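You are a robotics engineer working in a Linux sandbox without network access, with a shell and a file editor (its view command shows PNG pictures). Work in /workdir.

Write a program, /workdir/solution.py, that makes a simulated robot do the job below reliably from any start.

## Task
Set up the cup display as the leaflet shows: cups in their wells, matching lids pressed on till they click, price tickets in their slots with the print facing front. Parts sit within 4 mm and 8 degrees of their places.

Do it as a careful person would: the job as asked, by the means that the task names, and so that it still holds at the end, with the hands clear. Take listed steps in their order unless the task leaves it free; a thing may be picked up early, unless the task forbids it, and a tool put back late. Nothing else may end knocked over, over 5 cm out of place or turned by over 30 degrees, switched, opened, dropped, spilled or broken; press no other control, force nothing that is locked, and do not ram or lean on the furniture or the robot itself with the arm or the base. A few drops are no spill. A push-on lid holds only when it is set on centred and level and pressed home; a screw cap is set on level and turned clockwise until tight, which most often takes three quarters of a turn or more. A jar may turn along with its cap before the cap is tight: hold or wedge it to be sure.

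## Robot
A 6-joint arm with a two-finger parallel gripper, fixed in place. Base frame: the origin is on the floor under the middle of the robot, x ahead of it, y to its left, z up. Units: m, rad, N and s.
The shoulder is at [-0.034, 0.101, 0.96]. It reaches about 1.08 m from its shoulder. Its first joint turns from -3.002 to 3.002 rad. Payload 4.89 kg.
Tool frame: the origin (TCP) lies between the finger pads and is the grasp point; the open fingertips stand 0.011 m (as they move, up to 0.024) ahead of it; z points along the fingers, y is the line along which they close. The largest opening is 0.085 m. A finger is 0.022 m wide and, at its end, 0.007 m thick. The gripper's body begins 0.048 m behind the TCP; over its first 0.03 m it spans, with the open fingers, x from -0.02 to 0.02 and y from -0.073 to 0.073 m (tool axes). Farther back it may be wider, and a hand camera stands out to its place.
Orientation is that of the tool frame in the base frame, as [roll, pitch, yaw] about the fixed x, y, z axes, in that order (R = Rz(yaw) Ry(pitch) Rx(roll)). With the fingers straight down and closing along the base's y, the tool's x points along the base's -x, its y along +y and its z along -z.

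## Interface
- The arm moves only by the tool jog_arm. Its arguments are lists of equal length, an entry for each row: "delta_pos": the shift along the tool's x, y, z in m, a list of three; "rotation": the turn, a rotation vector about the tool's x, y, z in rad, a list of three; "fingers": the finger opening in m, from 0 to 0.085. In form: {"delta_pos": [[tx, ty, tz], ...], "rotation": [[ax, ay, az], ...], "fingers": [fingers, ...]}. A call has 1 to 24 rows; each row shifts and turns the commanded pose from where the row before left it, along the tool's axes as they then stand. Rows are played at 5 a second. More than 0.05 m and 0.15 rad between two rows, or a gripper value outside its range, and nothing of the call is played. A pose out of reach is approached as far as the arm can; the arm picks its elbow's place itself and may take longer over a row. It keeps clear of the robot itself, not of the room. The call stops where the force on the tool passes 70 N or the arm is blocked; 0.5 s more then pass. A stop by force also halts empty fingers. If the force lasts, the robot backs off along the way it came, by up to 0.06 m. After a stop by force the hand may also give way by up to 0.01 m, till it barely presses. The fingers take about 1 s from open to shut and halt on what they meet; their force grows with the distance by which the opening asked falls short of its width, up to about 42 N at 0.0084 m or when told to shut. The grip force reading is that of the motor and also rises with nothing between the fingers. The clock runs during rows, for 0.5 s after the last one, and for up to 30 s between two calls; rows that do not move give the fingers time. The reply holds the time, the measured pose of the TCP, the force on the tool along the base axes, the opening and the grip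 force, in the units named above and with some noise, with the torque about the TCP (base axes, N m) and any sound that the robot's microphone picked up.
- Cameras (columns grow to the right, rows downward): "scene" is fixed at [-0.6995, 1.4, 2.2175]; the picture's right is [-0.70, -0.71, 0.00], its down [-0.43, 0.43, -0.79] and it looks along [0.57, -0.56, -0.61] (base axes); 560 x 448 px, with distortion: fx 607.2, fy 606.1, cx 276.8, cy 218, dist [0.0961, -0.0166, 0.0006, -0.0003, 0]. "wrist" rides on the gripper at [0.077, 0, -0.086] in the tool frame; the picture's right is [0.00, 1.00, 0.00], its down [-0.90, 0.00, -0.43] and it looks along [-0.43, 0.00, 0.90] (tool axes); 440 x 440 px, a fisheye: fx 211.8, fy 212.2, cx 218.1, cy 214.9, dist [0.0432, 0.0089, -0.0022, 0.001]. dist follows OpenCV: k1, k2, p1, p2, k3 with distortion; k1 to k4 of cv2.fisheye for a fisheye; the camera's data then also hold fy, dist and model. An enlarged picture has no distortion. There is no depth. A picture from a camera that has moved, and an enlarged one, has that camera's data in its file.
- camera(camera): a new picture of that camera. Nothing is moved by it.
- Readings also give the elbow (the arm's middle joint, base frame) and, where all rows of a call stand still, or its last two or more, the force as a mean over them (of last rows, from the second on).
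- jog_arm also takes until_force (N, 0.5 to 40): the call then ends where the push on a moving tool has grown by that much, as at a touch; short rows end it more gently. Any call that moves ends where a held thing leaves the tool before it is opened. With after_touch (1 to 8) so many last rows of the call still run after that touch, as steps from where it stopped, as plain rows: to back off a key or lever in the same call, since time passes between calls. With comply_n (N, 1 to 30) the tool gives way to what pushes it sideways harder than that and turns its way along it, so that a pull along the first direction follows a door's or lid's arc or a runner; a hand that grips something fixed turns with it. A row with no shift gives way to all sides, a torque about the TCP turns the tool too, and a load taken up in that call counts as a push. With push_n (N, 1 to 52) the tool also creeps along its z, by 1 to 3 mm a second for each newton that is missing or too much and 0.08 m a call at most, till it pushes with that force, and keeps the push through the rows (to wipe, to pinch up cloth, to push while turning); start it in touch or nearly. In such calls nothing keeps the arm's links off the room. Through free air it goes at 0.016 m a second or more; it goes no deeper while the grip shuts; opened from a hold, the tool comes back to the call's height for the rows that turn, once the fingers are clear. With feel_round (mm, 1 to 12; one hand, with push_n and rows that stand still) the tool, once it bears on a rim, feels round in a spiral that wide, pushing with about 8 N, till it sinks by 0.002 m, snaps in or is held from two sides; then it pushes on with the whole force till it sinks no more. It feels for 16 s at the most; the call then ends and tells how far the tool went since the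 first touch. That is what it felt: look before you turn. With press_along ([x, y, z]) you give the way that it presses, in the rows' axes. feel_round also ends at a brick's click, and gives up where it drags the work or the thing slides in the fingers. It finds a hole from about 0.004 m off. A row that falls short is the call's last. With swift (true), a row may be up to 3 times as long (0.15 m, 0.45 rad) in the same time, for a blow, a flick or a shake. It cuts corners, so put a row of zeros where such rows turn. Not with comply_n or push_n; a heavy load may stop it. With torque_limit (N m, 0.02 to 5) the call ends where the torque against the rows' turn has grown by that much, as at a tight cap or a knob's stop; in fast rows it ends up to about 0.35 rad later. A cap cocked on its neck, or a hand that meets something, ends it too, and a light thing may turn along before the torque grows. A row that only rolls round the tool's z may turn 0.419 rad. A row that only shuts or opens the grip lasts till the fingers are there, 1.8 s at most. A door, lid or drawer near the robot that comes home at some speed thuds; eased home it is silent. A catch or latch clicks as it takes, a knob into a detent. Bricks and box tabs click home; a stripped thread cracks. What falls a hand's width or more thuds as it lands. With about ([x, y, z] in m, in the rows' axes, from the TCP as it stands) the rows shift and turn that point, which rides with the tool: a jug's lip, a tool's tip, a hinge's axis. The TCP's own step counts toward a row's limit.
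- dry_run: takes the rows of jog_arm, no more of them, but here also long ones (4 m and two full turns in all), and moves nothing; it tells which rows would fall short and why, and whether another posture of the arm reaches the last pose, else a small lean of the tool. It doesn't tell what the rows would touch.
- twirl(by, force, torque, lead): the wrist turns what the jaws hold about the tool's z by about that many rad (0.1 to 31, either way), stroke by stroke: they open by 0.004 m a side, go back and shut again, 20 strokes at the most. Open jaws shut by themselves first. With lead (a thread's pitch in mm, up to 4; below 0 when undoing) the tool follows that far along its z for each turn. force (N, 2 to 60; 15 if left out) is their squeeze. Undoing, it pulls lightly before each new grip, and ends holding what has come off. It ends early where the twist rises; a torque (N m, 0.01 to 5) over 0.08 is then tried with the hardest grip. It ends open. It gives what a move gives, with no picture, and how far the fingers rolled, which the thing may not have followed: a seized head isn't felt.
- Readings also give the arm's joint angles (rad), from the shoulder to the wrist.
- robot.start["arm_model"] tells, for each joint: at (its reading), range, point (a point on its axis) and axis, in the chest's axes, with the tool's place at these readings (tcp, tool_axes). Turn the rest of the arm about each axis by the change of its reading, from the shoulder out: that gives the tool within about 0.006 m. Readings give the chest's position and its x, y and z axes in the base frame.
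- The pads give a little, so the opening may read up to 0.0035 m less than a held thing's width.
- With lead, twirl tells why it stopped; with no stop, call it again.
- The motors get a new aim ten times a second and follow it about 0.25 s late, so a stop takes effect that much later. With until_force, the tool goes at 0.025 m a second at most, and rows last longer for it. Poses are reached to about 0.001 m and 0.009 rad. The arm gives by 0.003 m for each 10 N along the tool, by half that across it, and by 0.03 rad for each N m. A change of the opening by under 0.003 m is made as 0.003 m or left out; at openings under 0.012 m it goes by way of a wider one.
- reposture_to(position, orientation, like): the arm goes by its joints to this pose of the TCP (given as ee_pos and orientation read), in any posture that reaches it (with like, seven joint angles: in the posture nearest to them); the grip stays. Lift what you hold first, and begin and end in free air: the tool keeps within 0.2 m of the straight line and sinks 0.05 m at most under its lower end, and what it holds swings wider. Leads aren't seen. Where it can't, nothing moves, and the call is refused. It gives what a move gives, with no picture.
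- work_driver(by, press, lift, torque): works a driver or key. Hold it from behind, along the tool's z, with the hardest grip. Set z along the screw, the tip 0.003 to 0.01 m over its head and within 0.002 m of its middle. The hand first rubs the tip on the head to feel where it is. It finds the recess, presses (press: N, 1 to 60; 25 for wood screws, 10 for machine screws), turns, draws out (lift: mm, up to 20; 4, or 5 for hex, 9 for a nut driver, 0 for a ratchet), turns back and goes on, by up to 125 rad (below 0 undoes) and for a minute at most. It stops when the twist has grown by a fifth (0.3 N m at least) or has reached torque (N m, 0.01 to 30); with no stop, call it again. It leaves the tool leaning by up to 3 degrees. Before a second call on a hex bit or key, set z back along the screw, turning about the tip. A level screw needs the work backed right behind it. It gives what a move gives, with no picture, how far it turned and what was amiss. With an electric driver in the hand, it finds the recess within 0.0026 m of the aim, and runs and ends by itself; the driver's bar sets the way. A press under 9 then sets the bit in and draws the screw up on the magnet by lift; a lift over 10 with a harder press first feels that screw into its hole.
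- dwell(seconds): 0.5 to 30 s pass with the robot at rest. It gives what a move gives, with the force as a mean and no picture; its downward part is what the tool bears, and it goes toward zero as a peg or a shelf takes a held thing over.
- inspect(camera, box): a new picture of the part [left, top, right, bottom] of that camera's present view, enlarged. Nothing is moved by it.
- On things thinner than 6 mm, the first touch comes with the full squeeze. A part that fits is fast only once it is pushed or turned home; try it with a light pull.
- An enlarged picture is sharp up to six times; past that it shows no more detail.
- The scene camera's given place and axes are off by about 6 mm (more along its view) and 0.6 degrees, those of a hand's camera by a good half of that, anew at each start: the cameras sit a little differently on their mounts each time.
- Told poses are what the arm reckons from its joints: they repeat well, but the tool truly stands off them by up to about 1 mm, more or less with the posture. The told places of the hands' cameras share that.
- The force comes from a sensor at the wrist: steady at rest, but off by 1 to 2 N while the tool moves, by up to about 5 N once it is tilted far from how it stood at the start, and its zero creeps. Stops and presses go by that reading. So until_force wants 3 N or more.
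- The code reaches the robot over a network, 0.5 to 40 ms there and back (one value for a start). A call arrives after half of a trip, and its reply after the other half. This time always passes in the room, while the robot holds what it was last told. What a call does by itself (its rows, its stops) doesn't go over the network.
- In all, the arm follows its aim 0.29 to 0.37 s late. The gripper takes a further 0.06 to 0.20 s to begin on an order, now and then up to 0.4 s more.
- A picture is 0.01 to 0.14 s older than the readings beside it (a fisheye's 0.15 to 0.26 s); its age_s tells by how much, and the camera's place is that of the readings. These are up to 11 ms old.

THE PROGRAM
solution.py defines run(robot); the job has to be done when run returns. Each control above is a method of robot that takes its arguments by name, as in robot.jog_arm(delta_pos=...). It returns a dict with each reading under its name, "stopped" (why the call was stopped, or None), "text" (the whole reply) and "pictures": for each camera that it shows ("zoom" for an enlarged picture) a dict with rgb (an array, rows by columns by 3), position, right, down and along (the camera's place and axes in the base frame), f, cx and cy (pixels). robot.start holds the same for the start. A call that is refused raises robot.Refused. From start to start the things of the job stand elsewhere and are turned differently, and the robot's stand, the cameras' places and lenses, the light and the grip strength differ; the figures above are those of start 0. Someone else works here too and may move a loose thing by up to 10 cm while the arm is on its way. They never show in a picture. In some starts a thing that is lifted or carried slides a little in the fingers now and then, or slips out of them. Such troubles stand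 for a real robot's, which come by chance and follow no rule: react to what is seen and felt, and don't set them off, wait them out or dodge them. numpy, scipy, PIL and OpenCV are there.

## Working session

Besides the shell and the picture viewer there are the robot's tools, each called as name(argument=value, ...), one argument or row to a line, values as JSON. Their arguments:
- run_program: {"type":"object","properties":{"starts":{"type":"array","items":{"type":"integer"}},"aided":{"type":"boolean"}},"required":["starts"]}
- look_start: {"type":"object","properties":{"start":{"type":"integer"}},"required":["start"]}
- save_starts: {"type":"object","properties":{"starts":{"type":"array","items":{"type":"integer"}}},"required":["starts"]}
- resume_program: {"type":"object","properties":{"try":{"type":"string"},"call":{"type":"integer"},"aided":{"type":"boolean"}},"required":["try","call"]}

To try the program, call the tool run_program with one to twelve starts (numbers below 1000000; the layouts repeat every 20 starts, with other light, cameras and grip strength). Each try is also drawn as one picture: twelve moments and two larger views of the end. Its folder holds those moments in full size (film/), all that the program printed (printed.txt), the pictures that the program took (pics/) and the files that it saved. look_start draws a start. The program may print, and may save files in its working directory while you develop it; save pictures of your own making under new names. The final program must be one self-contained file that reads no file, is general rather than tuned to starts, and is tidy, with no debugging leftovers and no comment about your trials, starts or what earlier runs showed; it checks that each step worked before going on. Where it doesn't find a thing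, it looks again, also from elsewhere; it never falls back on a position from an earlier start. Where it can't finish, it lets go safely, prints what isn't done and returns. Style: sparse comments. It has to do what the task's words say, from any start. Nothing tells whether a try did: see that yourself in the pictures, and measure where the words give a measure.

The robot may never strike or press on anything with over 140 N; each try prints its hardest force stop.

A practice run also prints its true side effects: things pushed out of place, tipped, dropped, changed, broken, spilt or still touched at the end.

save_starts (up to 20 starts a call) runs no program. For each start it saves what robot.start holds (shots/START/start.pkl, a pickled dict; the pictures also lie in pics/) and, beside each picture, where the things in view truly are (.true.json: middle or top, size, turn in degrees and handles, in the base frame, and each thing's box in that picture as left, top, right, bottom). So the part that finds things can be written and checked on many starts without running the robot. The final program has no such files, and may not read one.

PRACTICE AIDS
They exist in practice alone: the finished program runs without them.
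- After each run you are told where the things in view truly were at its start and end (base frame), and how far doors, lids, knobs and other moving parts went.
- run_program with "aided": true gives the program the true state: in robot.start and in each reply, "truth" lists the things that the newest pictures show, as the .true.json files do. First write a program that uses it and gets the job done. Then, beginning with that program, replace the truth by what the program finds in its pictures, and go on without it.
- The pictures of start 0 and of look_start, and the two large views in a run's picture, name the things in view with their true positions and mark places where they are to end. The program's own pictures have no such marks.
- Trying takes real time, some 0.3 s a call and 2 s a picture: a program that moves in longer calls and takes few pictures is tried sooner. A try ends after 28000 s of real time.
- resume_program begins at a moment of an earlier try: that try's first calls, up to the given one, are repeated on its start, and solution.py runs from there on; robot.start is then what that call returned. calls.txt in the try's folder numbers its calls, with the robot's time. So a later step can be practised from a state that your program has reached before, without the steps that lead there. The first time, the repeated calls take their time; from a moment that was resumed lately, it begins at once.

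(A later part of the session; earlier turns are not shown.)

run_program(
  starts=[7,11,4,29,33],
)

```text
start 7: the program ran to its end; ended at 1338 s after 825 calls; force stops 0; side effects: none; picture: runs/018_start7/film.png
truly, at the start (base frame, m): yellow cup middle [0.7, 0.402, 0.749], turned -145.0 degrees; red cup middle [0.62, 0.307, 0.752], turned -90.0 degrees; green cup middle [0.79, 0.307, 0.754], turned -90.0 degrees; orange cup middle [0.62, 0.39, 0.757], turned -90.0 degrees; blue cup middle [0.79, 0.39, 0.76], turned -90.0 degrees; purple cup middle [0.691, 0.304, 0.762], turned 12.0 degrees; yellow price ticket middle [0.617, 0.065, 0.752], turned -90.0 degrees; red price ticket middle [0.617, -0.066, 0.752], turned -90.0 degrees; green price ticket middle [0.617, 0.195, 0.752], turned -90.0 degrees; orange price ticket middle [0.617, -0.131, 0.752], turned -90.0 degrees; blue price ticket middle [0.617, -0.001, 0.752], turned -90.0 degrees; purple price ticket middle [0.617, 0.13, 0.752], turned -90.0 degrees; yellow lid middle [0.615, -0.328, 0.737], turned -90.0 degrees; red lid middle [0.789, -0.328, 0.737], turned -90.0 degrees; green lid middle [0.702, -0.243, 0.737], turned -90.0 degrees; orange lid middle [0.789, -0.243, 0.737], turned -90.0 degrees
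truly, at the end (base frame, m): yellow cup middle [0.77, 0.201, 0.771], turned -142.0 degrees; red cup middle [0.771, 0.133, 0.774], turned -89.0 degrees; green cup middle [0.77, 0.066, 0.776], turned -92.0 degrees; orange cup middle [0.772, -0.001, 0.779], turned -90.0 degrees; blue cup middle [0.771, -0.07, 0.782], turned -90.0 degrees; purple cup middle [0.703, -0.467, 0.744], turned 145.0 degrees; yellow price ticket middle [0.701, 0.201, 0.755], turned -90.0 degrees; red price ticket middle [0.701, 0.133, 0.755], turned -90.0 degrees; green price ticket middle [0.701, 0.066, 0.755], turned -90.0 degrees; orange price ticket middle [0.701, -0.002, 0.755], turned -90.0 degrees; blue price ticket middle [0.701, -0.07, 0.755], turned -90.0 degrees; purple price ticket middle [0.701, -0.137, 0.755], turned -90.0 degrees; yellow lid middle [0.77, 0.201, 0.787], turned -90.0 degrees; red lid middle [0.771, 0.133, 0.792], turned -79.0 degrees; green lid middle [0.77, 0.066, 0.797], turned 126.0 degrees; orange lid middle [0.772, -0.001, 0.803], turned -152.0 degrees
purple cup: INJECTED drop at 0.87
purple cup: it was not found
blue cup: INJECTED drop at 0.39
green cup: INJECTED drop at 0.28
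red cup: INJECTED drop at -0.18
purple cup: it was not found
purple cup: it was not found
purple cup: it was not found
purple cup: it was not found
purple cup: it was not found
purple cup: it was not found
blue lid: INJECTED drop at 0.67
orange lid: INJECTED drop at 0.89
green lid: INJECTED drop at 0.70
blue ticket: INJECTED drop at 0.82
Not done: purple cup, purple lid

start 11: the program ran to its end; ended at 933 s after 529 calls; force stops 0; side effects: none; picture: runs/018_start11/film.png
truly, at the start (base frame, m): yellow cup middle [0.705, 0.49, 0.749], turned -90.0 degrees; red cup middle [0.637, 0.407, 0.752], turned -27.0 degrees; green cup middle [0.79, 0.407, 0.754], turned -90.0 degrees; orange cup middle [0.62, 0.49, 0.757], turned -90.0 degrees; blue cup middle [0.79, 0.49, 0.76], turned -90.0 degrees; purple cup middle [0.705, 0.407, 0.762], turned -90.0 degrees; yellow price ticket middle [0.617, 0.165, 0.752], turned -90.0 degrees; red price ticket middle [0.617, 0.034, 0.752], turned -90.0 degrees; green price ticket middle [0.617, 0.295, 0.752], turned -90.0 degrees; orange price ticket middle [0.617, -0.031, 0.752], turned -90.0 degrees; blue price ticket middle [0.617, 0.099, 0.752], turned -90.0 degrees; purple price ticket middle [0.617, 0.23, 0.752], turned -90.0 degrees; yellow lid middle [0.597, -0.247, 0.737], turned 138.0 degrees; red lid middle [0.789, -0.228, 0.737], turned -90.0 degrees; green lid middle [0.702, -0.143, 0.737], turned -90.0 degrees; orange lid middle [0.789, -0.143, 0.737], turned -90.0 degrees
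truly, at the end (base frame, m): yellow cup middle [0.771, 0.302, 0.771], turned -90.0 degrees; red cup middle [0.772, 0.235, 0.774], turned -104.0 degrees; green cup middle [0.772, 0.167, 0.776], turned -118.0 degrees; orange cup middle [0.772, 0.099, 0.779], turned -89.0 degrees; blue cup middle [0.771, 0.03, 0.782], turned -90.0 degrees; purple cup middle [0.772, -0.038, 0.784], turned -90.0 degrees; yellow price ticket middle [0.701, 0.302, 0.755], turned -90.0 degrees; red price ticket middle [0.701, 0.234, 0.755], turned -90.0 degrees; green price ticket middle [0.701, 0.167, 0.755], turned -90.0 degrees; orange price ticket middle [0.701, 0.098, 0.755], turned -90.0 degrees; blue price ticket middle [0.701, 0.031, 0.755], turned -90.0 degrees; purple price ticket middle [0.701, -0.037, 0.755], turned -90.0 degrees; yellow lid middle [0.771, 0.302, 0.787], turned 144.0 degrees; red lid middle [0.797, 0.135, 0.789], turned -137.0 degrees; green lid middle [0.772, 0.167, 0.797], turned 147.0 degrees; orange lid middle [0.772, 0.099, 0.803], turned -133.0 degrees
green cup: INJECTED drop at 0.74
red cup: INJECTED drop at 0.62
orange lid: INJECTED drop at -0.17
green lid: INJECTED drop at 0.39
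green lid: it does not sit in its place
red lid: INJECTED drop at 0.83
red lid: the hand has no room to take it
yellow lid: INJECTED drop at 0.26
red lid: the hand has no room to take it
red lid: the hand has no room to take it
red lid: the hand has no room to take it
red lid: the hand has no room to take it
red lid: the hand has no room to take it
red lid: the hand has no room to take it
orange ticket: INJECTED drop at 0.08
red ticket: INJECTED drop at 0.36
Not done: red lid

start 4: the program ran to its end; ended at 848 s after 493 calls; force stops 0; side effects: none; picture: runs/018_start4/film.png
truly, at the start (base frame, m): yellow cup middle [0.605, 0.44, 0.749], turned -90.0 degrees; red cup middle [0.502, 0.344, 0.752], turned 43.0 degrees; green cup middle [0.69, 0.357, 0.754], turned -90.0 degrees; orange cup middle [0.52, 0.44, 0.757], turned -90.0 degrees; blue cup middle [0.69, 0.44, 0.76], turned -90.0 degrees; purple cup middle [0.605, 0.357, 0.762], turned -90.0 degrees; yellow price ticket middle [0.517, 0.115, 0.752], turned -90.0 degrees; red price ticket middle [0.517, -0.016, 0.752], turned -90.0 degrees; green price ticket middle [0.517, 0.245, 0.752], turned -90.0 degrees; orange price ticket middle [0.517, -0.081, 0.752], turned -90.0 degrees; blue price ticket middle [0.517, 0.049, 0.752], turned -90.0 degrees; purple price ticket middle [0.517, 0.18, 0.752], turned -90.0 degrees; yellow lid middle [0.515, -0.278, 0.737], turned -90.0 degrees; red lid middle [0.689, -0.278, 0.737], turned -90.0 degrees; green lid middle [0.602, -0.193, 0.737], turned -90.0 degrees; orange lid middle [0.689, -0.193, 0.737], turned -90.0 degrees
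truly, at the end (base frame, m): yellow cup middle [0.671, 0.251, 0.771], turned -90.0 degrees; red cup middle [0.671, 0.183, 0.774], turned 44.0 degrees; green cup middle [0.671, 0.115, 0.776], turned -90.0 degrees; orange cup middle [0.671, 0.048, 0.779], turned -90.0 degrees; blue cup middle [0.67, -0.021, 0.782], turned -90.0 degrees; purple cup middle [0.673, -0.087, 0.784], turned 163.0 degrees; yellow price ticket middle [0.601, 0.252, 0.755], turned -90.0 degrees; red price ticket middle [0.601, 0.183, 0.755], turned -90.0 degrees; green price ticket middle [0.601, 0.116, 0.755], turned -90.0 degrees; orange price ticket middle [0.6, 0.048, 0.755], turned -90.0 degrees; blue price ticket middle [0.6, -0.02, 0.755], turned -90.0 degrees; purple price ticket middle [0.601, -0.087, 0.755], turned -90.0 degrees; yellow lid middle [0.671, 0.251, 0.787], turned -90.0 degrees; red lid middle [0.671, 0.183, 0.792], turned -80.0 degrees; green lid middle [0.671, 0.115, 0.797], turned -90.0 degrees; orange lid middle [0.671, 0.048, 0.803], turned -133.0 degrees
purple cup: INJECTED drop at 0.86
purple cup: the hand has no room to put it in
yellow cup: INJECTED drop at -0.16
orange lid: INJECTED drop at 0.84
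blue ticket: INJECTED drop at 0.82
orange ticket: INJECTED drop at 0.67
red ticket: INJECTED drop at -0.00
The display is set up.

start 29: the program ran to its end; ended at 1447 s after 859 calls; force stops 0; side effects: none; picture: runs/018_start29/film.png
truly, at the start (base frame, m): yellow cup middle [0.655, 0.49, 0.749], turned -90.0 degrees; red cup middle [0.569, 0.388, 0.752], turned -157.0 degrees; green cup middle [0.74, 0.407, 0.754], turned -90.0 degrees; orange cup middle [0.58, 0.508, 0.757], turned -117.0 degrees; blue cup middle [0.74, 0.49, 0.76], turned -90.0 degrees; purple cup middle [0.655, 0.407, 0.762], turned -90.0 degrees; yellow price ticket middle [0.567, 0.165, 0.752], turned -90.0 degrees; red price ticket middle [0.567, 0.034, 0.752], turned -90.0 degrees; green price ticket middle [0.567, 0.295, 0.752], turned -90.0 degrees; orange price ticket middle [0.567, -0.031, 0.752], turned -90.0 degrees; blue price ticket middle [0.567, 0.099, 0.752], turned -90.0 degrees; purple price ticket middle [0.567, 0.23, 0.752], turned -90.0 degrees; yellow lid middle [0.582, -0.241, 0.737], turned 166.0 degrees; red lid middle [0.739, -0.228, 0.737], turned -90.0 degrees; green lid middle [0.652, -0.143, 0.737], turned -90.0 degrees; orange lid middle [0.739, -0.143, 0.737], turned -90.0 degrees
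truly, at the end (base frame, m): yellow cup middle [0.72, 0.303, 0.771], turned -92.0 degrees; red cup middle [0.721, 0.233, 0.774], turned -156.0 degrees; green cup middle [0.721, 0.166, 0.776], turned -165.0 degrees; orange cup middle [0.722, 0.097, 0.779], turned -119.0 degrees; blue cup middle [0.72, 0.031, 0.782], turned -78.0 degrees; purple cup middle [0.721, -0.038, 0.784], turned -91.0 degrees; yellow price ticket middle [0.651, 0.301, 0.755], turned -90.0 degrees; red price ticket middle [0.651, 0.235, 0.755], turned -90.0 degrees; green price ticket middle [0.651, 0.166, 0.755], turned -90.0 degrees; orange price ticket middle [0.652, 0.099, 0.755], turned -90.0 degrees; blue price ticket middle [0.651, 0.03, 0.755], turned -90.0 degrees; purple price ticket middle [0.651, -0.037, 0.755], turned -90.0 degrees; yellow lid middle [0.72, 0.303, 0.787], turned 171.0 degrees; red lid middle [0.721, 0.233, 0.792], turned -79.0 degrees; green lid middle [0.721, 0.166, 0.797], turned -90.0 degrees; orange lid middle [0.722, 0.097, 0.803], turned 177.0 degrees
blue cup: INJECTED drop at 0.84
green cup: INJECTED drop at 0.44
blue lid: INJECTED drop at 0.41
orange lid: INJECTED drop at 0.20
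green lid: INJECTED drop at -0.16
yellow lid: INJECTED drop at 0.72
yellow lid: it does not go in
yellow lid: it does not go in
purple ticket: INJECTED drop at 0.77
blue ticket: INJECTED drop at -0.06
orange ticket: the way was cut short: stopped in row 4: the held thing left the tool; the commanded pose is no
orange ticket: the way was cut short: stopped in row 5: the held thing left the tool; the commanded pose is no
orange ticket: it has left the fingers
yellow ticket: INJECTED drop at 0.63
The display is set up.

start 33: the program ran to its end; ended at 1216 s after 675 calls; force stops 0; side effects: none; picture: runs/018_start33/film.png
truly, at the start (base frame, m): yellow cup middle [0.755, 0.49, 0.749], turned -90.0 degrees; red cup middle [0.67, 0.407, 0.752], turned -90.0 degrees; green cup middle [0.84, 0.407, 0.754], turned -90.0 degrees; orange cup middle [0.67, 0.49, 0.757], turned -90.0 degrees; blue cup middle [0.84, 0.49, 0.76], turned -90.0 degrees; purple cup middle [0.755, 0.407, 0.762], turned -90.0 degrees; yellow price ticket middle [0.667, 0.165, 0.752], turned -90.0 degrees; red price ticket middle [0.667, 0.034, 0.752], turned -90.0 degrees; green price ticket middle [0.667, 0.295, 0.752], turned -90.0 degrees; orange price ticket middle [0.667, -0.031, 0.752], turned -90.0 degrees; blue price ticket middle [0.667, 0.099, 0.752], turned -90.0 degrees; purple price ticket middle [0.667, 0.23, 0.752], turned -90.0 degrees; yellow lid middle [0.665, -0.228, 0.737], turned -90.0 degrees; red lid middle [0.839, -0.228, 0.737], turned -90.0 degrees; green lid middle [0.752, -0.143, 0.737], turned -90.0 degrees; orange lid middle [0.839, -0.143, 0.737], turned -90.0 degrees
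truly, at the end (base frame, m): yellow cup middle [0.82, 0.301, 0.771], turned -90.0 degrees; red cup middle [0.82, 0.235, 0.774], turned 43.0 degrees; green cup middle [0.821, 0.167, 0.776], turned -90.0 degrees; orange cup middle [0.821, 0.098, 0.779], turned -79.0 degrees; blue cup middle [0.821, 0.03, 0.782], turned -86.0 degrees; purple cup middle [0.822, -0.037, 0.784], turned -91.0 degrees; yellow price ticket middle [0.751, 0.302, 0.755], turned -90.0 degrees; red price ticket middle [0.751, 0.234, 0.755], turned -90.0 degrees; green price ticket middle [0.751, 0.165, 0.755], turned -90.0 degrees; orange price ticket middle [0.751, 0.098, 0.755], turned -90.0 degrees; blue price ticket middle [0.753, 0.03, 0.755], turned -90.0 degrees; purple price ticket middle [0.751, -0.037, 0.755], turned -90.0 degrees; yellow lid middle [0.82, 0.301, 0.787], turned -169.0 degrees; red lid middle [0.82, 0.235, 0.792], turned -70.0 degrees; green lid middle [0.821, 0.167, 0.797], turned -90.0 degrees; orange lid middle [0.821, 0.098, 0.803], turned -114.0 degrees
blue cup: INJECTED drop at 0.02
orange cup: INJECTED drop at -0.12
red cup: INJECTED drop at 0.39
purple lid: INJECTED drop at 0.64
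purple lid: the way was cut short: stopped in row 5: the held thing left the tool; the commanded pose is now t
orange lid: INJECTED drop at 0.60
yellow lid: INJECTED drop at 0.41
blue ticket: INJECTED drop at 0.66
green ticket: INJECTED drop at 0.57
red ticket: INJECTED drop at 0.04
yellow ticket: the way was cut short: stopped in row 5: the held thing left the tool; the commanded pose is no
The display is set up.
```

```bash
cd /workdir && ls && cat build.sh && wc -l src/* && cat src/z_debug.py
```

```text
an1.py
an2.py
an3.py
an4.py
build.sh
dev.py
e1.py
e2.py
e3.py
e4.py
e5.py
e6.py
e7.py
ed.py
exp.sh
exp_base.py
lib0.py
lib1.py
mont.py
old
pics
pv.py
rec.py
replay.py
runs
shots
solution.py
src
start0
summ.py
t1.py
t10.py
t11.py
t12.py
t13.py
t14.py
t15.py
t16.py
t17.py
t18.py
t19.py
t2.py
t20.py
t21.py
t22.py
t23.py
t24.py
t25.py
t3.py
t4.py
t5.py
t6.py
t7.py
t8.py
t9.py
tmp
#!/bin/bash
cd /workdir
if [ "$1" = final ]; then cat src/[a-y]_*.py > solution.py; else cat src/[a-z]_*.py > solution.py; fi
python3 -c "import solution"
  187 src/a_head.py
  478 src/b_vision.py
  134 src/c_arm.py
  307 src/d_table.py
  268 src/e_scout.py
  269 src/f_job.py
   88 src/z_debug.py
 1731 total


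import pickle as _pk, time as _tm, os as _os, traceback as _tb
np.set_printoptions(precision=2, suppress=True, linewidth=200)
_REC = []
_LINES = []
def _log(*a): _LINES.append(' '.join(str(x) for x in a))
_print = print
def print(*a):
    _log('>>', *a); _print(' '.join(str(x) for x in a)[:110])
class _Rec:
    def __init__(s, r): s._r = r; s.start = r.start; s.Refused = r.Refused; _REC.append(('start', {}, dict(r.start)))
    def __getattr__(s, n):
        f = getattr(s._r, n)
        def g(**kw):
            rep = f(**kw); _REC.append((n, kw, dict(rep)))
            if rep.get('stopped') and 'as much as was asked' not in rep['stopped'] or rep.get('heard'):
                _log('   !', len(_REC) - 1, rep.get('t'), rep.get('ee_pos'), (rep.get('stopped') or '')[:60], rep.get('heard'))
            return rep
        return g
def _wrap(cls, name, fmt, before=lambda *a: None):
    f = getattr(cls, name)
    def g(self, *a, **k):
        pre = before(self, *a); n = len(_FITS)
        r = f(self, *a, **k)
        try: _log('  [%d %.0fs] %s' % (len(_REC) - 1, self.arm.reply['t'], name), fmt(self, r, pre, _FITS[n:], *a))
        except Exception as e: _log('  logerr', name, repr(e))
        return r
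    setattr(cls, name, g)
_FITS = []
_fo = fit_outline
def fit_outline(*a, **k):
    f = _fo(*a, **k); _FITS.append(f); return f
_fp = fit_part
def fit_part(*a, **k):
    n = len(_FITS); f = _fp(*a, **k); _FITS[n:] = [f]; return f
_fs = fit_stand
def fit_stand(*a, **k):
    r = _fs(*a, **k); len(a[0]) > 1 and _log('     fit_stand', _ps(r[0]), 'sup %.2f' % r[2]); return r
def _tw(a, b): t = a.twist_to(b); return '%s %s' % (t[:3] * 1e3, np.degrees(t[3:]).round(1))
def _ps(p): return None if p is None else '%s %s' % (p.p * 1e3, np.degrees(turn_vector(p.R)).round(1))
def _sup(F): return [round(float(f.support), 2) for f in F]
_wrap(Scout, 'survey', lambda s, r, pre, F: '%s mount %s white %s\n' % (_ps(s.table.stand), s.mount * 1e3, s.white * 100) + ' '.join('%s:%s' % (p.name[0] + p.kind[0], None if p.pose is None else (p.pose.p[:2] * 1e3).round().astype(int)) for p in s.table.parts) + ' clutter %s' % [((b.pose.p[:2] * 1e3).round().tolist(), round(b.radius * 1e3)) for b in s.table.clutter])
_wrap(Scout, 'confirm', lambda s, r, pre, F, p, t: '%s %s sup %s %s' % (p.name, r, _sup(F), _ps(F[-1].pose)))
_wrap(Scout, 'search', lambda s, r, pre, F, p: '%s %s' % (p.name, _ps(p.pose)))
_wrap(Scout, 'locate', lambda s, r, pre, F, p, pt: '%s at %s %s sup %s %s' % (p.name, pt * 1e3, r, _sup(F), _ps(p.pose)))
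_wrap(Scout, 'sees_stand', lambda s, r, pre, F, v: r)
_wrap(Job, 'pick', lambda s, r, pre, F, p, lr: '%s w %.4f f %.0f yaw %.0f lean %.0f final %s in_hand %s' % (p.name, s.arm.opening, s.arm.reply['finger_force'], np.degrees(heading_of(s.arm.pose.R)[0]), -np.degrees(heading_of(s.arm.pose.R)[1][1]), s.grasp.final, _ps(p.in_hand)))
_wrap(Job, 'close_on', lambda s, r, pre, F, g, rise: '%s w %.4f rise %.0f' % (r, s.arm.opening, rise * 1e3))
_wrap(Job, 'weigh_grip', lambda s, r, pre, F, p: '%s w %.4f sup %s change %s' % (r[1], s.arm.opening, _sup(F), _tw(pre, p.in_hand)), lambda s, p: p.in_hand)
_wrap(Job, 'sink', lambda s, r, pre, F, p, g, *a: 'short %.1f off %s F %s' % (r * 1e3, ((s.arm.pose @ p.in_hand).p - s.table.place_of(p).p)[:2] * 1e3, s.arm.reply['contact_force']))
_wrap(Job, 'square_up', lambda s, r, pre, F, p: 'w %.4f' % s.arm.opening)
_wrap(Job, 'set_down', lambda s, r, pre, F, p, g: _ps(g))
_wrap(Job, 'press_home', lambda s, r, pre, F, p: '%s calls %d' % (s.arm.sounds, len(_REC) - pre), lambda s, p: len(_REC))
_wrap(Scout, 'seated', lambda s, r, pre, F, p, v: '%s %s sup %.2f %s' % (p.name, r, F[-1].support, _tw(s.table.place_of(p), F[-1].pose)))
_run = run
def run(robot):
    t = _tm.process_time()
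    try: _run(_Rec(robot))
    except Exception: _log(_tb.format_exc()); raise
    finally:
        _log('cpu %.1f s' % (_tm.process_time() - t))
        open('log.txt', 'w').write('\n'.join(_LINES) + '\n')
        _pk.dump(_REC, open('rec.pkl', 'wb'))

_so = support_of
def support_of(*a):
    n = len(_FITS); r = _so(*a); _FITS[n:] = [Fit(a[1], -r, 1)]; return r
_DROP = {'ticket': 0.4, 'lid': 0.5, 'cup': 0.4}
_carry = Job.carry
def _carry2(self, part, pose):
    arm, table = self.arm, self.table
    if not hasattr(self, 'rng'):
        self.rng = np.random.default_rng(int(np.asarray(arm.robot.start['pictures']['wrist']['rgb']).sum())); self.dropped = set()
    if part not in self.dropped:
        self.dropped.add(part)
        if self.rng.random() < _DROP[part.kind]:
            goal, start = pose @ part.in_hand.inverse, arm.aim
            height = table.safe_height(start, goal, arm.fingers)
            a, b = [p.shifted(UP * max(height - p.p[2], 0)) for p in (start, goal)]
            s, tight = self.rng.uniform(-0.2, 0.9), arm.fingers
            if s < 0: arm.move(between(start, a, (s + 0.5) / 0.5), step=0.035)
            else: arm.move(a, between(a, b, s), step=0.035)
            arm.move(*([a] if s < 0 else []), between(a, b, min(max(s, 0) + 0.3, 1)), fingers=self.grasp.slack + 0.008, step=0.035, rest=2)
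            arm.grip(tight)
            raise Trouble('INJECTED drop at %.2f' % s)
    _carry(self, part, pose)
Job.carry = _carry2
```

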